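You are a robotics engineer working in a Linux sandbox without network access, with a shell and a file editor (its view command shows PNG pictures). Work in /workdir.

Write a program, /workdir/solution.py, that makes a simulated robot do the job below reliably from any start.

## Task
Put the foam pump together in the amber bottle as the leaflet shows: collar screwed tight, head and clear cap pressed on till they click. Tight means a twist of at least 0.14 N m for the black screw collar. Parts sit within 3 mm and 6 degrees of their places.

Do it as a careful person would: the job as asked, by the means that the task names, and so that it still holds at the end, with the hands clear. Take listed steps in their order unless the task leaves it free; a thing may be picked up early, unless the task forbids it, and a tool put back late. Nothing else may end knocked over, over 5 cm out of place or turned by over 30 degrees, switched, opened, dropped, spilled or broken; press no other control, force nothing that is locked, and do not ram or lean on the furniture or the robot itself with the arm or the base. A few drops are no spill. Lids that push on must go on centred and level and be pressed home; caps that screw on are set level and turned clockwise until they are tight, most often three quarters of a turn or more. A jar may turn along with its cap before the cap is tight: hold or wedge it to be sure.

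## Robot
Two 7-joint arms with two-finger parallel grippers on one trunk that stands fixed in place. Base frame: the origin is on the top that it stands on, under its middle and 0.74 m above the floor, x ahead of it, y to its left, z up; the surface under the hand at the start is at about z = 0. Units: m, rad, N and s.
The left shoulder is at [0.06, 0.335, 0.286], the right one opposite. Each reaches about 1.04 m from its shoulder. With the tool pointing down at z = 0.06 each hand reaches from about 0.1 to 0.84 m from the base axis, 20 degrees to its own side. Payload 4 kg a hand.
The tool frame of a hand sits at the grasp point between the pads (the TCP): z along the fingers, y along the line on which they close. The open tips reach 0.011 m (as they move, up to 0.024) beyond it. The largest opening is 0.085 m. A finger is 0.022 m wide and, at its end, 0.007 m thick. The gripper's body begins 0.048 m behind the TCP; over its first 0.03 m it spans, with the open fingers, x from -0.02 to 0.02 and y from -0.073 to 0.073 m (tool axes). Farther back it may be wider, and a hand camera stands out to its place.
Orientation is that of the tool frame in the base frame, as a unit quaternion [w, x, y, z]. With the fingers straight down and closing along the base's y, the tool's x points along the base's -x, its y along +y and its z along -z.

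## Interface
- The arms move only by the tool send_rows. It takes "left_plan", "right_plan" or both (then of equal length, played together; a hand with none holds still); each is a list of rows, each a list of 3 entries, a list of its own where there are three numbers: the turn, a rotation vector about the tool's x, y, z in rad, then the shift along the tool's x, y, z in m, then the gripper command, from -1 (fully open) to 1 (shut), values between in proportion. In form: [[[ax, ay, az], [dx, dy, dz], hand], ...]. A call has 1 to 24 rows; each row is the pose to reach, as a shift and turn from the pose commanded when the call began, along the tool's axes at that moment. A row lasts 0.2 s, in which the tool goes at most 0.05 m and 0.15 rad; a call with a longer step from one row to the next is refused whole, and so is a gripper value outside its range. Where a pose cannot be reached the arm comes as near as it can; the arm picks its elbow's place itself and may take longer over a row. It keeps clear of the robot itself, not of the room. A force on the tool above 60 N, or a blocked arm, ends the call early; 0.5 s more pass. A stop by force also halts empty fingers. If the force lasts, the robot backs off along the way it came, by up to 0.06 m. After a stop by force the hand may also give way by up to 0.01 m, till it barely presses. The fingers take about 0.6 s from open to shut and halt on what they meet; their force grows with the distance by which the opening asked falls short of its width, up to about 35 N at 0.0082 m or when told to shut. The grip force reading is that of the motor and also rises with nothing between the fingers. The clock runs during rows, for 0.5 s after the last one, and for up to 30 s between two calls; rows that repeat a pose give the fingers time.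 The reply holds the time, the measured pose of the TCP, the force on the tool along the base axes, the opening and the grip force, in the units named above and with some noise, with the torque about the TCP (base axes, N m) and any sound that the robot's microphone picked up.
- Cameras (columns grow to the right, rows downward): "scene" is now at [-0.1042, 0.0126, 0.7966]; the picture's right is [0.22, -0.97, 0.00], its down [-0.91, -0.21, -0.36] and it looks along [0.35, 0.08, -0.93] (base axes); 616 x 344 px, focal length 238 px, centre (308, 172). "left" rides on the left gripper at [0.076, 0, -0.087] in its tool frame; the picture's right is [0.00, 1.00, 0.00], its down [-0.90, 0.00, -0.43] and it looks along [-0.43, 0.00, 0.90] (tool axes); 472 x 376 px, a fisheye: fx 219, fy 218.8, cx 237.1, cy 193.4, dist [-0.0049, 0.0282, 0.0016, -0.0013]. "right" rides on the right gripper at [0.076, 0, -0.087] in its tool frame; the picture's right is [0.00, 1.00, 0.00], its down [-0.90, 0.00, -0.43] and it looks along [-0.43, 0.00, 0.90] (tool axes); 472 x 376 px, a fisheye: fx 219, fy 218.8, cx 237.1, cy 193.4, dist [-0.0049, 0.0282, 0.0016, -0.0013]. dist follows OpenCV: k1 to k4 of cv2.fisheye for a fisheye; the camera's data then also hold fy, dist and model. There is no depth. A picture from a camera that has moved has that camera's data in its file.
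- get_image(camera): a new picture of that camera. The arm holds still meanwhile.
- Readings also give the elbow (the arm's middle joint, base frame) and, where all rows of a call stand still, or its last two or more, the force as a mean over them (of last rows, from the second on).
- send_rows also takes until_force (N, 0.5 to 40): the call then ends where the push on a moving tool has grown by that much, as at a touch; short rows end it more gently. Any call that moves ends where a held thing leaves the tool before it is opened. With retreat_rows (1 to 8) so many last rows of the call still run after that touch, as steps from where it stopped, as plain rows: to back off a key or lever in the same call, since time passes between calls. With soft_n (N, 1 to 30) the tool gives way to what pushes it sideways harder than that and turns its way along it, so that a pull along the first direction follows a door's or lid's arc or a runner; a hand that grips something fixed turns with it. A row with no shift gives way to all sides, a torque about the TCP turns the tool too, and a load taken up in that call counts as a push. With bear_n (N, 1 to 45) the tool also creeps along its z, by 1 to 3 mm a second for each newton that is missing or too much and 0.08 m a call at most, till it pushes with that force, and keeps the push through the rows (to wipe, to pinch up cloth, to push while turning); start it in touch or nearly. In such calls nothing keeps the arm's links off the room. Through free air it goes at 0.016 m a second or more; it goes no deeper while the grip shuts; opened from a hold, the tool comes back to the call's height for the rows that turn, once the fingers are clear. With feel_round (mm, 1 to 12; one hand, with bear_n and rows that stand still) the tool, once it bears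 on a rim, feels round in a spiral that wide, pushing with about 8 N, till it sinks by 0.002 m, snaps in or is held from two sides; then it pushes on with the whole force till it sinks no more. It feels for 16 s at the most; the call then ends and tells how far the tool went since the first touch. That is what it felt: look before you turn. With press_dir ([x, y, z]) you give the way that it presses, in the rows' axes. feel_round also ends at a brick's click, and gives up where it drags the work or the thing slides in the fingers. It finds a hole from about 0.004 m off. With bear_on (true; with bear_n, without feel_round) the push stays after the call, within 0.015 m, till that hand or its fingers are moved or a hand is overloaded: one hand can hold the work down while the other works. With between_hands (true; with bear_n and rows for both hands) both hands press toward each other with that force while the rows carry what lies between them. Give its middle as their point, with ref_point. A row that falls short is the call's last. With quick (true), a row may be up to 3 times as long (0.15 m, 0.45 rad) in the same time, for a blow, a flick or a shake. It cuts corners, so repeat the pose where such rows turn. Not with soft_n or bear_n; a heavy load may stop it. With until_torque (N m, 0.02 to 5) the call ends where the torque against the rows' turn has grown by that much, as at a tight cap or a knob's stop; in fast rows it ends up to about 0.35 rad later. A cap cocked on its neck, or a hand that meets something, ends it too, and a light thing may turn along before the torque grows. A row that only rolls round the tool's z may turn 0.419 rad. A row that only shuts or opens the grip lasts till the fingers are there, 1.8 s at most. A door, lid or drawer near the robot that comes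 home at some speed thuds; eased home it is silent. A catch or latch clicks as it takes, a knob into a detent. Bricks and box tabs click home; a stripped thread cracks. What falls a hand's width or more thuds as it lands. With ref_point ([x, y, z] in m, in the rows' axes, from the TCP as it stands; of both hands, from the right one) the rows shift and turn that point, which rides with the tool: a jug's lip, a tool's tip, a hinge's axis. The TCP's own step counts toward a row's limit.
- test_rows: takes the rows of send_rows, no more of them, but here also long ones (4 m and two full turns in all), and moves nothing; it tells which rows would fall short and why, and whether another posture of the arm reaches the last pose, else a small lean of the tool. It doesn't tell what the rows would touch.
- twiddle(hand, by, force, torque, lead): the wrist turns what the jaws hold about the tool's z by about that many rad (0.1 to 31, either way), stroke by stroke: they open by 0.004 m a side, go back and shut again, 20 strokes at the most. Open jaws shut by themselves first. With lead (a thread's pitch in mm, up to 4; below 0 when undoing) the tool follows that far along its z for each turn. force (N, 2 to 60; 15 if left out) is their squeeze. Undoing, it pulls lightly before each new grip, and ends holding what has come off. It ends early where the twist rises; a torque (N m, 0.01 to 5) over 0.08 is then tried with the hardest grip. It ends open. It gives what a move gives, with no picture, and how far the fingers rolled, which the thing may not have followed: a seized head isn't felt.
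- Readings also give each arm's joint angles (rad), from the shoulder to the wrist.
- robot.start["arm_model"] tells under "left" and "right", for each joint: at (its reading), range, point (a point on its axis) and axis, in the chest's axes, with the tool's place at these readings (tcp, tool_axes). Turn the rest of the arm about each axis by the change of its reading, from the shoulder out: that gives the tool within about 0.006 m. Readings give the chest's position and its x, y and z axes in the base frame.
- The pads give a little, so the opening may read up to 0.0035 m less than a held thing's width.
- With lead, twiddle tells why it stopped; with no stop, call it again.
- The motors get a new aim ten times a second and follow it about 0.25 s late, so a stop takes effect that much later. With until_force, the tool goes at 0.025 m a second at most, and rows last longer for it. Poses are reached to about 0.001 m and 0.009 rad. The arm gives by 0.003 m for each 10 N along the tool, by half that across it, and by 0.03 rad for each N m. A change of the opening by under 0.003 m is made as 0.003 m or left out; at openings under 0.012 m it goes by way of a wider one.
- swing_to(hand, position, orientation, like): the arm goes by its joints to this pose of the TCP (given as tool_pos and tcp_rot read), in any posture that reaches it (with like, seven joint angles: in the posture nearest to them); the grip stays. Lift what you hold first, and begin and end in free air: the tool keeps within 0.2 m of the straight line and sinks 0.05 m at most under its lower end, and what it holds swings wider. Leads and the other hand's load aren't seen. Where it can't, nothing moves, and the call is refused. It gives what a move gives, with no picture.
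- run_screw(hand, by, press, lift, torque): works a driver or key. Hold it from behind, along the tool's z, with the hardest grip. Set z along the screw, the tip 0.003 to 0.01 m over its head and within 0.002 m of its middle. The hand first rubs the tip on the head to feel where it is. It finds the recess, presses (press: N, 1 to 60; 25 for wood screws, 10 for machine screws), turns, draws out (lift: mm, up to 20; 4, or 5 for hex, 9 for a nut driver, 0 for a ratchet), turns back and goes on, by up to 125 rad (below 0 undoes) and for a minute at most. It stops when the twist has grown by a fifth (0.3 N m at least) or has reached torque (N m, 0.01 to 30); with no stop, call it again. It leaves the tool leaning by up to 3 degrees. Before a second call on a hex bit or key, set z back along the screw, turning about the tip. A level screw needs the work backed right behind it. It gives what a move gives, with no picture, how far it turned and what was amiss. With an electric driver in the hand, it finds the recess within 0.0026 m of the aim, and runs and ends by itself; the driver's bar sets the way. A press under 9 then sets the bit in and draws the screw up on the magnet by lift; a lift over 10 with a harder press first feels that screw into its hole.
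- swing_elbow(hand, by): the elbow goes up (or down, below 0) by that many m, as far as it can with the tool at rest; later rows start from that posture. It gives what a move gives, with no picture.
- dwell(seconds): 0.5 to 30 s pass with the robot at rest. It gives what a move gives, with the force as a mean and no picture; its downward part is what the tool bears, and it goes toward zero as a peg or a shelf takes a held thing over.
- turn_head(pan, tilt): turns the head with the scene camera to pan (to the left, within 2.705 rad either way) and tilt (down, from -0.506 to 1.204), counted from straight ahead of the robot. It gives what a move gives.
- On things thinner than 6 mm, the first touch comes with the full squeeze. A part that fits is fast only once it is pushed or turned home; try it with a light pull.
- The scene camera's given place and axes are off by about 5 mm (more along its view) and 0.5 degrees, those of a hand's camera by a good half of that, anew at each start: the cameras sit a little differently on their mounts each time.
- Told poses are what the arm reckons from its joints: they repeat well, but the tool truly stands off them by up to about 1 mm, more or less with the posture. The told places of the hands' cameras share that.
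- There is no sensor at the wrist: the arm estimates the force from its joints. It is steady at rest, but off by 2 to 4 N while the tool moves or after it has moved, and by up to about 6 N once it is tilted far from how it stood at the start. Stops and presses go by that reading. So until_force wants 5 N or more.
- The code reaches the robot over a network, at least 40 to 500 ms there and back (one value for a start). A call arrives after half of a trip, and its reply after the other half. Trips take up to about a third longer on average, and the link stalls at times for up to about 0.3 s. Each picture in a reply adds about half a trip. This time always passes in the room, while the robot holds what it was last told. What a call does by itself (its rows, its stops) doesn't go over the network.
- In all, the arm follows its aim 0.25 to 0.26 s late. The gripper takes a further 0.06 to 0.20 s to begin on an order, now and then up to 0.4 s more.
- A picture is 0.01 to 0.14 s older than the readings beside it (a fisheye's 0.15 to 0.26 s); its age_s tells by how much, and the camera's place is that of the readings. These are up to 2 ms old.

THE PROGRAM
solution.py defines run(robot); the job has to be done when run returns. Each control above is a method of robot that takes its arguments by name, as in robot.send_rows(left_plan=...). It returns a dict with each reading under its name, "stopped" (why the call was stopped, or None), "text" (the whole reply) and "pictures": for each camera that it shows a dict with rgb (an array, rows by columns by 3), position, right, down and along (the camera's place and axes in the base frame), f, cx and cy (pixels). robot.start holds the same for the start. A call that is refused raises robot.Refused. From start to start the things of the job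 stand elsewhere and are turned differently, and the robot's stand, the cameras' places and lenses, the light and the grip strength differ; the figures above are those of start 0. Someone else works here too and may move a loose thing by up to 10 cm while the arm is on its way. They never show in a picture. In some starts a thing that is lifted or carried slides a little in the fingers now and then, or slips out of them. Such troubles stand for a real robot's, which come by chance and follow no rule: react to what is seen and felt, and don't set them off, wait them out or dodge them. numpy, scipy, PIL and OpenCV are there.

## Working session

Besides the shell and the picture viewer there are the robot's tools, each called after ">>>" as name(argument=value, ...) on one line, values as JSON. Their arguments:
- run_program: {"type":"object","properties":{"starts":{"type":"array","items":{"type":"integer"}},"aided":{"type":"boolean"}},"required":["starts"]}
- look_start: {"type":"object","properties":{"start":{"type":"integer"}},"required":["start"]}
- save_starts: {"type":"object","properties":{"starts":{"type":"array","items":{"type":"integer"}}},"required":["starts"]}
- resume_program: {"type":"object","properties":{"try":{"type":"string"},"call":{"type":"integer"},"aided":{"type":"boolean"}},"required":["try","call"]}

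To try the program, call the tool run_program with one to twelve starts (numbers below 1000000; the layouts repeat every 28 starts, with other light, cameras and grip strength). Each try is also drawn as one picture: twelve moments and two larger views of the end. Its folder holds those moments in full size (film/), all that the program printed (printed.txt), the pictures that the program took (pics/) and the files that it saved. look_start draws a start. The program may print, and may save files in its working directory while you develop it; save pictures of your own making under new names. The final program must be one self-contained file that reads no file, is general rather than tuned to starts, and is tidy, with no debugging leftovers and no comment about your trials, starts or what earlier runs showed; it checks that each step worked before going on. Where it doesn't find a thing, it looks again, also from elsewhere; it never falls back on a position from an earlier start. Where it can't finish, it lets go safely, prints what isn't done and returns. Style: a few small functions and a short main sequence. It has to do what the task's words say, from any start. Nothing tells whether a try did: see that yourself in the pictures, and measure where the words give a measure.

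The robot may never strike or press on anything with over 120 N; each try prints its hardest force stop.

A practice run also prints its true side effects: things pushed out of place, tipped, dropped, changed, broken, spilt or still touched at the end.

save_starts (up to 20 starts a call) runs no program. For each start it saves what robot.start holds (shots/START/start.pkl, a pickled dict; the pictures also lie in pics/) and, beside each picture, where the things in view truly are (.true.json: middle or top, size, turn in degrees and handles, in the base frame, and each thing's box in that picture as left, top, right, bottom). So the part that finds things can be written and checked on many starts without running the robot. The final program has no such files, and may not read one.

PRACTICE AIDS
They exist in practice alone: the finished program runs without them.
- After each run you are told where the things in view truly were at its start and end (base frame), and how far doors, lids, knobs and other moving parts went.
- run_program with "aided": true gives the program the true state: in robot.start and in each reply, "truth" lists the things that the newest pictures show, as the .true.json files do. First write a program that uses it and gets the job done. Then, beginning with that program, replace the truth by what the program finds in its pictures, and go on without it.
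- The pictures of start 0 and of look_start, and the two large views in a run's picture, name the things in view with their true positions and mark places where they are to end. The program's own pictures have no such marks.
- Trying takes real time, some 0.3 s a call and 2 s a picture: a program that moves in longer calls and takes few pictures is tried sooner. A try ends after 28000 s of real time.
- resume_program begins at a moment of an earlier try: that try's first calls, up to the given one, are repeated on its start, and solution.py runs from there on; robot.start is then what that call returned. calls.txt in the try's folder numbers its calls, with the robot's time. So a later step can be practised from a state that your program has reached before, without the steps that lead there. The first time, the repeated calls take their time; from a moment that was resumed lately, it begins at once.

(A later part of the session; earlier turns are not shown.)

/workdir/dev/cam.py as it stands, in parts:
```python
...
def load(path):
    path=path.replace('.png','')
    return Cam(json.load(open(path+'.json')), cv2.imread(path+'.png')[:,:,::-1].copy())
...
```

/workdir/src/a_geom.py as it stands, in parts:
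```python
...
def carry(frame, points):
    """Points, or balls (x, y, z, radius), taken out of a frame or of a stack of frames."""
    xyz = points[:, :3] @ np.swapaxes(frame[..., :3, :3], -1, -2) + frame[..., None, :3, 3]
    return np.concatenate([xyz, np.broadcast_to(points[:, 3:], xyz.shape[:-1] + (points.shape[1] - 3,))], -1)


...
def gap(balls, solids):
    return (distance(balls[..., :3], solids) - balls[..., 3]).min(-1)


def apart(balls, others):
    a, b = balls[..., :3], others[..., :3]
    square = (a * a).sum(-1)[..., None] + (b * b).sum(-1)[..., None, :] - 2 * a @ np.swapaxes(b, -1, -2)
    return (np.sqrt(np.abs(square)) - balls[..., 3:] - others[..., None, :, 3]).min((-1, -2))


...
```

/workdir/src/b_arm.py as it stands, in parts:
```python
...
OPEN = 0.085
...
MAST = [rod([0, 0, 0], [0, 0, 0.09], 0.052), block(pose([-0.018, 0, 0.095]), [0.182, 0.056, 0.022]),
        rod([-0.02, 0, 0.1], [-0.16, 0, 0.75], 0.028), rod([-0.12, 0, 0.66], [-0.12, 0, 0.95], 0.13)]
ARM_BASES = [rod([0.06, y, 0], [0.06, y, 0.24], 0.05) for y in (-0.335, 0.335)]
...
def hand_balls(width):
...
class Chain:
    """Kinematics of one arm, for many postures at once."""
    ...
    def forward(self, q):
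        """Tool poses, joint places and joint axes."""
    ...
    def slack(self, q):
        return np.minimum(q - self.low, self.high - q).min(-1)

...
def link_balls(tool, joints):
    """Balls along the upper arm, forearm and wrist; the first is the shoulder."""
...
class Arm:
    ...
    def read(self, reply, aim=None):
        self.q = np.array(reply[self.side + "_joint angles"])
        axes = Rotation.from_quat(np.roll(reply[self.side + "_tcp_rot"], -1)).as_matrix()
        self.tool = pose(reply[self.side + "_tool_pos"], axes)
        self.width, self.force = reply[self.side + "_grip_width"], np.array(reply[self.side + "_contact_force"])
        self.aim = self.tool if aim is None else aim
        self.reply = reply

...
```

View /workdir/pics/m.png

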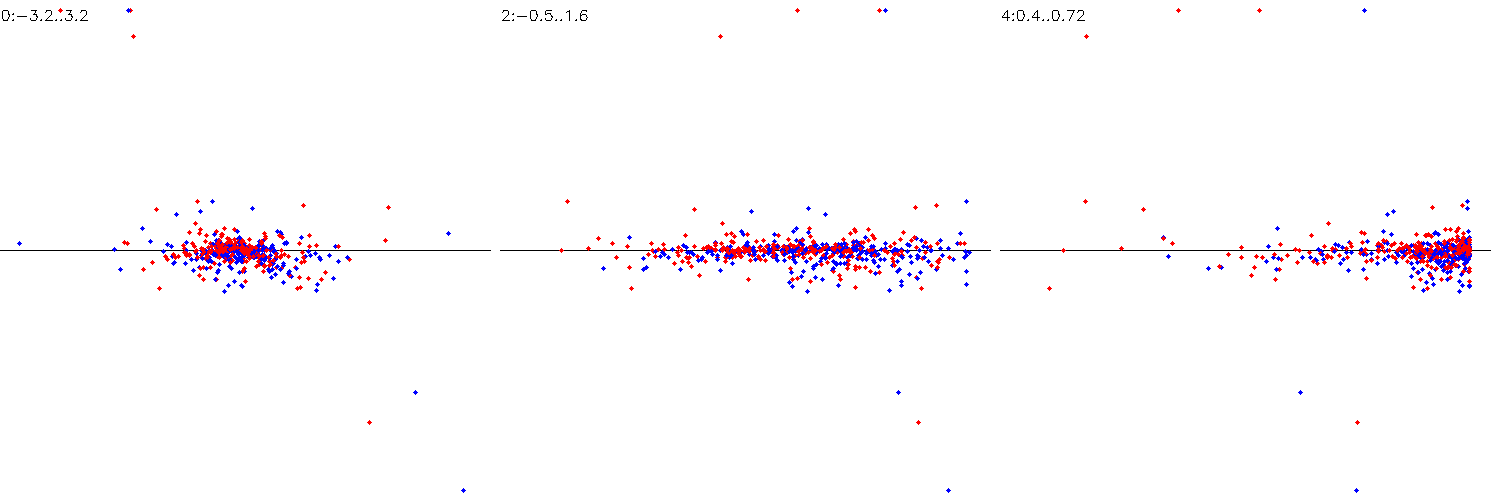

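```bash
cd /workdir
cat > dev/t.py <<'E'
import pickle, numpy as np, sys
exec(open('src/a_geom.py').read()+open('src/b_arm.py').read())
def terms(c,q,oc,oq):
    tool,j,_=c.forward(q[None]); links=link_balls(tool,j); hands=carry(tool,hand_balls(OPEN)); outer=np.concatenate([links[:,7:],hands],1)
    t2,j2,_=oc.forward(oq[None]); other=np.vstack([link_balls(t2,j2)[0],carry(t2[0],hand_balls(OPEN))])
    return np.r_[gap(links[:,1:],MAST[:3]),gap(hands,MAST[:3]),gap(np.concatenate([links,hands],1),MAST[3:]),gap(outer,ARM_BASES),apart(outer[:,4:],links[:,:3]),apart(outer[:,4:],links[:,:7]),apart(np.concatenate([links,hands],1),other),c.slack(q)]
A=[]
for s in (1,13,21,27):
    L=pickle.load(open(f'runs/030_start{s}/log.pkl','rb')); st=pickle.load(open(f'shots/{s}/start.pkl','rb'))
    ch={k:Chain(st,k) for k in ('left','right')}
    for side,q0,q,got,oq,why,t in L:
        oc=ch['left' if side=='right' else 'right']
        T=terms(ch[side],q,oc,oq); A.append(T)
        if why: print('refused',np.round(T,3),np.round(np.min([terms(ch[side],x,oc,oq) for x in np.linspace(q0,q,10)],0),3))
print('min',np.round(np.min(A,0),3)); print('p2 ',np.round(np.percentile(A,2,axis=0),3))
z=np.zeros(7)
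print('flip',np.round(terms(ch['left'],np.array([-0.94,0.99,0.47,2.43,1.05,1.75,2.38]),ch['right'],z),3))
print('mast',np.round(terms(ch['right'],np.array([1.42,1.14,-0.27,1.42,-1.58,-1.28,2.23]),ch['left'],z),3))
print('head',np.round(terms(ch['right'],np.array([1.34,-0.65,-1.2,1.21,0.83,1.7,2.82]),ch['left'],z),3))
E
python3 dev/t.py
```

```text
refused [0.21  0.324 0.045 0.448 0.404 0.155 0.261 0.678] [0.21  0.324 0.045 0.448 0.349 0.149 0.235 0.099]
refused [0.325 0.446 0.312 0.385 0.348 0.155 0.142 0.728] [0.308 0.172 0.067 0.345 0.2   0.155 0.142 0.101]
refused [0.196 0.623 0.085 0.415 0.291 0.155 0.159 0.947] [0.194 0.492 0.082 0.415 0.291 0.155 0.134 0.435]
refused [0.295 0.489 0.282 0.202 0.093 0.075 0.412 0.1  ] [0.287 0.357 0.226 0.202 0.093 0.075 0.231 0.1  ]
min [0.037 0.031 0.002 0.054 0.036 0.031 0.037 0.1  ]
p2  [0.098 0.068 0.023 0.084 0.047 0.045 0.05  0.1  ]
flip [0.334 0.451 0.388 0.132 0.045 0.045 0.549 0.101]
mast [0.121 0.192 0.169 0.009 0.316 0.155 0.021 0.762]
head [0.317 0.174 0.078 0.402 0.277 0.155 0.525 0.234]
```

```bash
cd /workdir && ls src dev runs && wc -l src/*.py dev/*.py
```

```text
dev:
aid.py
aid0.py
base0.py
build.sh
cam.py
draw.py
exp1.py
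exp10.py
exp11.py
exp12.py
exp2.py
exp3.py
exp4.py
exp5.py
exp6.py
exp7.py
exp8.py
exp9.py
kin0.py
mock0.py
mont.py
plan0.py
plantest.py
sub.py
t.py
t24.pkl
truth.py
util0.py

runs:
003_start5
004_start0
005_start0
006_start24
007_start24
008_start24
009_start24
010_start24
011_start24
012_start24
013_start24
014_start24
015_start24
016_start24
017_start24
018_start24
019_start24
020_start24
021_start24
022_start24
023_start24
024_start24
025_start24
026_start24
027_start10
027_start19
027_start26
027_start4
028_start24
029_start24
030_start1
030_start13
030_start21
030_start27
031_start24
032_start24
033_start24
034_start19
034_start26
035_start0
035_start26
036_start0
036_start3
037_start24
038_start24
039_start24
040_start0
040_start4
041_start1
041_start11
041_start13
041_start2
041_start3
041_start6
041_start7
041_start8
042_start10
042_start12
042_start14
042_start15
042_start16
042_start17
042_start18
042_start5
042_start9

src:
a_geom.py
b_arm.py
c_parts.py
e_plan.py
f_bench.py
  135 src/a_geom.py
  220 src/b_arm.py
   72 src/c_parts.py
   80 src/e_plan.py
  199 src/f_bench.py
   42 dev/aid.py
   50 dev/aid0.py
   44 dev/base0.py
   51 dev/cam.py
   18 dev/draw.py
   56 dev/exp1.py
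   25 dev/exp10.py
   21 dev/exp11.py
   38 dev/exp12.py
   31 dev/exp2.py
   32 dev/exp3.py
   27 dev/exp4.py
   18 dev/exp5.py
   24 dev/exp6.py
   36 dev/exp7.py
   22 dev/exp8.py
   44 dev/exp9.py
   56 dev/kin0.py
   29 dev/mock0.py
   20 dev/mont.py
  108 dev/plan0.py
   26 dev/plantest.py
    4 dev/sub.py
   19 dev/t.py
    6 dev/truth.py
   22 dev/util0.py
 1575 total
```

```bash
cd /workdir && cat src/a_geom.py src/b_arm.py
```

```text
"""Put the foam pump together in the amber bottle.

Every part is found in the pictures by fitting its shape, taken with a grasp that both its present
place and the bottle allow, felt into its seat and checked there before the next one is fetched.
"""
import itertools
from dataclasses import dataclass

import cv2
import numpy as np
from scipy.spatial.distance import cdist
from scipy.spatial.transform import Rotation

MM = 0.001
X, Y, Z = np.eye(3)
TOOL_DOWN = np.diag([-1.0, 1, -1, 1])
inv, norm = np.linalg.inv, np.linalg.norm
random = np.random.default_rng(0)


class Trouble(Exception):
    """A step did not go as planned."""


def require(condition, complaint):
    if not condition:
        raise Trouble(complaint)


# ---------------------------------------------------------------- poses and solids

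def unit(v):
    return v / norm(v, axis=-1, keepdims=True)


def around(count):
    return np.arange(count) * 2 * np.pi / count


def heading(angle):
    return np.stack([np.cos(angle), np.sin(angle), 0 * angle], -1)


def pose(position=(0, 0, 0), axes=np.eye(3)):
    out = np.zeros(np.broadcast_shapes(np.shape(position)[:-1], np.shape(axes)[:-2]) + (4, 4))
    out[..., :3, :3], out[..., :3, 3], out[..., 3, 3] = axes, position, 1
    return out


def spin(axis, angle):
    cross, angle = np.cross(np.eye(3), axis), np.asarray(angle, float)[..., None, None]
    return np.eye(3) + np.sin(angle) * cross + (1 - np.cos(angle)) * (cross @ cross)


def turn(axis, angle):
    return pose(axes=spin(axis, angle))


def lifted(frame, height):
    return pose(np.multiply.outer(height, Z)) @ frame


def carry(frame, points):
    """Points, or balls (x, y, z, radius), taken out of a frame or of a stack of frames."""
    xyz = points[:, :3] @ np.swapaxes(frame[..., :3, :3], -1, -2) + frame[..., None, :3, 3]
    return np.concatenate([xyz, np.broadcast_to(points[:, 3:], xyz.shape[:-1] + (points.shape[1] - 3,))], -1)


def rod(start, end, radius):
    along = np.subtract(end, start, dtype=float)
    side = unit(np.cross(along, X if abs(along[0]) < 0.9 * norm(along) else Y))
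    axes = np.column_stack([np.cross(side, unit(along)), side, unit(along)])
    return pose(start + along / 2, axes), np.array([radius, np.inf, norm(along) / 2])


def block(frame, size):
    return frame, np.array(size) / 2


def lathed(*sections, at=(0, 0)):
    """Rods on one upright axis from (bottom, top, diameter) in millimetres."""
    return [rod(MM * np.r_[at, low], MM * np.r_[at, high], MM * width / 2) for low, high, width in sections]


def moved(frame, solids):
    return [(frame @ own, half) for own, half in solids]


def distance(points, solids):
    """Signed distance from each point to the nearest of the solids."""
    flat, best = np.ascontiguousarray(points.reshape(-1, 3).T), np.ones(points.shape[:-1]).ravel()
    for frame, half in solids:
        x, y, z = np.abs(frame[:3, :3].T @ flat - (frame[:3, 3] @ frame[:3, :3])[:, None])
        x, y, z = (np.sqrt(x * x + y * y) - half[0], -1.0, z - half[2]) if np.isinf(half[1]) else (x - half[0], y - half[1], z - half[2])
        outside = np.sqrt(np.maximum(x, 0) ** 2 + np.maximum(y, 0) ** 2 + np.maximum(z, 0) ** 2)
        best = np.minimum(best, np.where(outside > 0, outside, np.maximum(np.maximum(x, y), z)))
    return best.reshape(points.shape[:-1])


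def first_hit(origin, rays, solids):
    """How far each ray runs before it meets one of the solids."""
    best = np.full(len(rays), 9.0)
    for frame, half in solids:
        start, way = (origin - frame[:3, 3]) @ frame[:3, :3], rays @ frame[:3, :3] + 1e-9
        middle, spread = -start / way, np.abs(half / way)
        if np.isinf(half[1]):
            across = (way[:, :2] ** 2).sum(1, keepdims=True)
            middle[:, :2] = -way[:, :2] @ start[:2, None] / across
            square = middle[:, :1] ** 2 - (start[:2] @ start[:2] - half[0] ** 2) / across
            spread[:, :2] = np.sign(square) * np.sqrt(np.abs(square))
        near, far = (middle - spread).max(1), (middle + spread).min(1)
        best = np.where((near < far) & (near > 0), np.minimum(best, near), best)
    return best


def gap(balls, solids):
    return (distance(balls[..., :3], solids) - balls[..., 3]).min(-1)


def apart(balls, others):
    a, b = balls[..., :3], others[..., :3]
    square = (a * a).sum(-1)[..., None] + (b * b).sum(-1)[..., None, :] - 2 * a @ np.swapaxes(b, -1, -2)
    return (np.sqrt(np.abs(square)) - balls[..., 3:] - others[..., None, :, 3]).min((-1, -2))


def nearby(solids, point, reach):
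    return [solid for solid in solids if distance(point, [solid]) < reach]


def balls_of(solids):
    """A chain of balls along each rod, wide enough to cover it."""
    chains = [carry(frame, np.array([[0, 0, z, half[0]] for z in np.linspace(-half[2], half[2], 2 + int(half[2] / 0.01))]))
              for frame, half in solids]
    return np.vstack(chains + [np.zeros((0, 4))])


# ---------------------------------------------------------------- the robot

OPEN = 0.085
CAMERA_PLACE = np.array([0.076, 0, -0.087])
JOINT_WEIGHTS = np.array([1, 1.3, 1, 1, 0.7, 0.8, 0.3])
TABLE = [block(pose([0, 0, -0.5]), [4, 4, 1])]
MAST = [rod([0, 0, 0], [0, 0, 0.09], 0.052), block(pose([-0.018, 0, 0.095]), [0.182, 0.056, 0.022]),
        rod([-0.02, 0, 0.1], [-0.16, 0, 0.75], 0.028), rod([-0.12, 0, 0.66], [-0.12, 0, 0.95], 0.13)]
ARM_BASES = [rod([0.06, y, 0], [0.06, y, 0.24], 0.05) for y in (-0.335, 0.335)]


def tip_reach(width):
    """How far the finger tips stand beyond the tool point at this opening."""
    return np.sqrt(0.057 ** 2 - (width / 2 - 0.005) ** 2) - 0.0325


def hand_balls(width):
    tip, face, share = tip_reach(width), width / 2, width / OPEN
    root, knuckle = np.array([face + 0.021, tip - 0.052]), np.array([0.051 + 0.012 * share, -0.068 - 0.02 * share])
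    side = [(x, face + 0.007, tip - z, 0.007) for x in (-0.005, 0.005) for z in (0.012, 0.022, 0.032)]
    side += [(x, face + 0.0035, tip - 0.0035, 0.004) for x in (-0.008, 0.008)]
    side += [(x, face + 0.012, tip - 0.045, 0.012) for x in (-0.006, 0.006)]
    side += [(x, *(root + s * (knuckle - root)), 0.013) for x in (-0.007, 0.007) for s in (0, 0.5, 1)]
    side += [(0, 0.02, -0.069, 0.021), (0, 0.012, -0.098, 0.032), (0.058, 0.026, -0.158, 0.027)]
    body = [(0, 0, -z, 0.041) for z in (0.12, 0.16, 0.2)] + [(0.082, 0, -0.103, 0.022), (-0.042, 0, -0.107, 0.025)]
    return np.vstack([side, np.multiply(side, [1, -1, 1, 1]), body])


def hand_points(width):
    """The hand's balls together with the sharp borders of its pads."""
    tip, face = tip_reach(width), width / 2
    pad = [(x, face + y, tip, 0) for x in np.linspace(-0.011, 0.011, 5) for y in (0, 0.007)]
    pad += [(x, face, tip - z, 0) for x in (-0.011, 0.011) for z in np.linspace(0.004, 0.028, 7)]
    return np.vstack([hand_balls(width), pad, np.multiply(pad, [1, -1, 1, 1])])


class Chain:
    """Kinematics of one arm, for many postures at once."""

    def __init__(self, start, side):
        model = start["arm_model"][side]
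        frame, self.points, self.axes = pose(start["chest position"]), [], []
        for point, axis, angle in zip(np.array(model["point"]), unit(np.array(model["axis"])), model["at"]):
            self.points.append(carry(frame, point[None])[0])
            self.axes.append(frame[:3, :3] @ axis)
            frame = frame @ pose(point) @ turn(axis, -angle) @ pose(-point)
        self.tool = frame @ pose(model["tcp"], Rotation.from_matrix(np.transpose(model["tool_axes"])).as_matrix())
        self.low, self.high = np.transpose(model["range"])

    def forward(self, q):
        """Tool poses, joint places and joint axes."""
        axes, origin, joints, pivots = np.eye(3)[None], np.zeros((len(q), 3)), [], []
        for point, axis, angle in zip(self.points, self.axes, q.T):
            joints.append(axes @ point + origin)
            axes = axes @ spin(axis, angle)
            pivots.append(axes @ axis)
            origin = joints[-1] - axes @ point
        return pose(origin, axes) @ self.tool, np.stack(joints, 1), np.stack(pivots, 1)

    def follow(self, q, target):
        """Bring each posture to the tool pose; also tell which of them get there."""
        for _ in range(5):
            tool, joints, pivots = self.forward(q)
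            twist = Rotation.from_matrix(target[:3, :3] @ np.swapaxes(tool[:, :3, :3], 1, 2)).as_rotvec()
            miss = np.hstack([target[:3, 3] - tool[:, :3, 3], 0.3 * twist])
            if np.abs(miss).max() < 1e-4:
                break
            rates = np.concatenate([np.cross(pivots, tool[:, None, :3, 3] - joints), 0.3 * pivots], 2)
            step = rates @ np.linalg.solve(np.swapaxes(rates, 1, 2) @ rates + 1e-5 * np.eye(6), miss[..., None])
            q = q + np.clip(step[..., 0], -0.4, 0.4)
        return q, norm(miss, axis=1) < 5e-4

    def slack(self, q):
        return np.minimum(q - self.low, self.high - q).min(-1)

    def within(self, q):
        return np.clip(q, self.low + 0.1, self.high - 0.1)

    def postures(self, target):
        """Postures that put the tool at the pose, with the elbow swung out in steps."""
        shoulder = self.points[1]
        upper, fore, hand = np.diff([shoulder[2], self.points[3][2], self.points[5][2], self.tool[2, 3]])
        wrist = target[:3, 3] - hand * target[:3, 2] - shoulder
        cosine = (wrist @ wrist - upper ** 2 - fore ** 2) / (2 * upper * fore)
        if not -0.86 < cosine < 0.99:
            return np.zeros((0, 7))
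        bend, line = np.arccos(cosine), unit(wrist)
        lean = np.arctan2(fore * np.sin(bend), upper + fore * cosine)
        hinge = spin(line, np.linspace(-1.75, 1.75, 15)) @ unit(np.cross(Z, line))
        along = np.cos(lean) * line + np.sin(lean) * np.cross(line, hinge)
        first = np.stack([np.cross(hinge, along), hinge, along], 2)
        last = np.swapaxes(first @ spin(Y, bend), 1, 2) @ target[:3, :3] @ self.tool[:3, :3].T
        ends = [(e, e * [1, -1, 1] + [np.pi, 0, np.pi]) for e in map(euler_angles, (first, last))]
        q = np.vstack([np.column_stack([a, np.full(len(a), bend), b]) for a, b in itertools.product(*ends)])
        q, there = self.follow(q * np.sign(np.sum(self.axes, 1)), target)
        q = (q + np.pi) % (2 * np.pi) - np.pi
        return q[there & (self.slack(q) > 0.03)]


def euler_angles(axes):
    """Turns about z, y and z that give these axes."""
    return np.column_stack([np.arctan2(axes[:, 1, 2], axes[:, 0, 2]), np.arccos(np.clip(axes[:, 2, 2], -1, 1)),
                            np.arctan2(axes[:, 2, 1], -axes[:, 2, 0])])


def link_balls(tool, joints):
    """Balls along the upper arm, forearm and wrist; the first is the shoulder."""
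    links = [(joints[:, 1], joints[:, 3], np.linspace(0, 1, 7)), (joints[:, 3], joints[:, 5], np.linspace(0.17, 1, 6)),
             (joints[:, 5], tool[:, :3, 3], (0.12, 0.24))]
    centres = np.stack([a + s * (b - a) for a, b, steps in links for s in steps], 1)
    radii = MM * np.array([60, 49, 48, 48, 48, 52, 60, 50, 46, 43, 43, 47, 51, 47, 43])
    return np.dstack([centres, np.broadcast_to(radii, centres.shape[:2])])


def route(chain, start, goal, clearance, margin, rounds=60):
    """Postures to pass between two postures, from two random trees that grow until they meet."""
    ends = np.array([start, goal])
    room = clearance(ends) - 0.002

    def free_share(a, b, count):
        q = np.linspace(a, b, count + 1)[1:].reshape(-1, 7)
        need = np.minimum(margin, (room + 0.03 * norm(q[:, None, :6] - ends[:, :6], axis=2)).min(1))
        return np.cumprod((clearance(q) >= need).reshape(count, -1), 0).mean(0)

    def joined(a, b):
        return all(free_share(a, b, 1 + int(np.abs(b - a).max() / step))[0] == 1 for step in (0.3, 0.04))

    trees, tried = [[[start]], [[goal]]], np.zeros((1, 1))
    for _ in range(rounds):
        tips = [np.array([path[-1] for path in tree]) for tree in trees]
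        tried = np.pad(tried, [(0, len(own) - size) for own, size in zip(tips, tried.shape)])
        spans = cdist(*(own * JOINT_WEIGHTS for own in tips)) + tried
        for i, j in zip(*np.unravel_index(np.argsort(spans, None)[:6], spans.shape)):
            tried[i] += 0.1
            tried[:, j] += 0.1
            if joined(tips[0][i], tips[1][j]):
                path, short = trees[0][i] + trees[1][j][::-1], [0]
                while short[-1] < len(path) - 1:
                    short.append(next(k for k in range(len(path) - 1, 0, -1) if k == short[-1] + 1 or joined(path[short[-1]], path[k])))
                return [path[k] for k in short[1:]]
        for tree, own, others in zip(trees, tips, tips[::-1]):
            aims = np.vstack([random.choice(own, 12), random.choice(others, 12)]) + 0.8 * random.standard_normal((24, 7))
            nearest = cdist(aims * JOINT_WEIGHTS, own * JOINT_WEIGHTS).argmin(1)
            steps = 0.7 * unit(chain.within(aims) - own[nearest])
            shares = free_share(own[nearest], chain.within(own[nearest] + steps), 10)
            tree += [tree[i] + [own[i] + share * (chain.within(own[i] + step) - own[i])]
                     for i, step, share in zip(nearest, steps, shares) if share > 0.25]
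    return None


class Arm:
    """One arm: its readings, the pose it was last told and its basic moves."""

    def __init__(self, robot, side):
        self.robot, self.side, self.chain = robot, side, Chain(robot.start, side)
        self.load, self.opening, self.sounds = [], OPEN, ""
        self.camera_shift = np.zeros(3)
        self.read(robot.start)

    def read(self, reply, aim=None):
        self.q = np.array(reply[self.side + "_joint angles"])
        axes = Rotation.from_quat(np.roll(reply[self.side + "_tcp_rot"], -1)).as_matrix()
        self.tool = pose(reply[self.side + "_tool_pos"], axes)
        self.width, self.force = reply[self.side + "_grip_width"], np.array(reply[self.side + "_contact_force"])
        self.aim = self.tool if aim is None else aim
        self.reply = reply

    def balls(self):
        tool, joints, _ = self.chain.forward(self.q[None])
        return np.vstack([link_balls(tool, joints)[0], carry(self.tool, self.hand())])

    def hand(self):
        return np.vstack([hand_balls(self.width), balls_of(self.load)])

    def clearance(self, q, solids, other, hand):
        """Least distance in each posture to the things, the other arm and the robot's own body."""
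        tool, joints, _ = self.chain.forward(q)
        links, hands = link_balls(tool, joints), carry(tool, hand)
        outer = np.concatenate([links[:, 7:], hands], 1)
        arms = np.min([gap(links[:, 1:], solids + MAST), gap(links[:, 7:], ARM_BASES), apart(outer[:, 4:], links[:, :3]),
                       apart(np.concatenate([links[:, :7], outer], 1), other)], 0)
        return np.minimum(arms - 0.005, gap(hands, solids + MAST + ARM_BASES))

    def swing(self, q):
        """Go by the joints; in halves where the tool would stray far from the straight line or the robot finds no way."""
        tools = self.chain.forward(np.linspace(self.q, q, 15))[0]
        line = tools[:, :3, 3]
        if norm(line - np.linspace(line[0], line[-1], 15), axis=1).max() < 0.1 and line[:, 2].min() > line[[0, -1], 2].min() - 0.03:
            quaternion = np.roll(Rotation.from_matrix(tools[-1, :3, :3]).as_quat(), 1)
            try:
                reply = self.robot.swing_to(hand=self.side, position=line[-1].tolist(), orientation=quaternion.tolist(), like=q.tolist())
                self.read(reply, None if reply["stopped"] else tools[-1])
                return require(not reply["stopped"], f"the {self.side} arm was stopped: {reply['stopped']}")
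            except self.robot.Refused:
                if np.abs(q - self.q).max() < 0.25:
                    return require(self.move(tools[-1]), f"the {self.side} arm finds no way")
        self.swing((self.q + q) / 2)
        self.swing(q)

    def move(self, target, step=0.02, touch=None):
        """Go straight to a pose; with touch, only until the push has grown by so much. Tell whether it got there."""
        start, change = self.aim, inv(self.aim) @ target
        twist, way = Rotation.from_matrix(change[:3, :3]).as_rotvec(), change[:3, 3]
        count = int(np.clip(max(norm(way) / step, norm(twist) / 0.1) + 1, 1, 24))
        grip = float(np.clip(1 - 2 * self.opening / OPEN, -1, 1))
        rows = [[(twist * s).tolist(), (way * s).tolist(), grip] for s in np.arange(1, count + 1) / count]
        reply = self.robot.send_rows(**{self.side + "_plan": rows}, **({"until_force": touch} if touch else {}))
        self.read(reply, target)
        if reply["stopped"]:
            share = np.clip((inv(start) @ self.tool)[:3, 3] @ way / (way @ way + 1e-12), 0, 1)
            self.aim = start @ pose(share * way, Rotation.from_rotvec(share * twist).as_matrix())
        if norm(self.aim[:3, 3] - self.tool[:3, 3]) > (0.02 if touch else 0.004):
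            self.aim = self.tool
        return self.aim is target

    def grip(self, opening):
        self.opening = float(np.clip(opening, 0, OPEN))
        self.move(self.aim)
```

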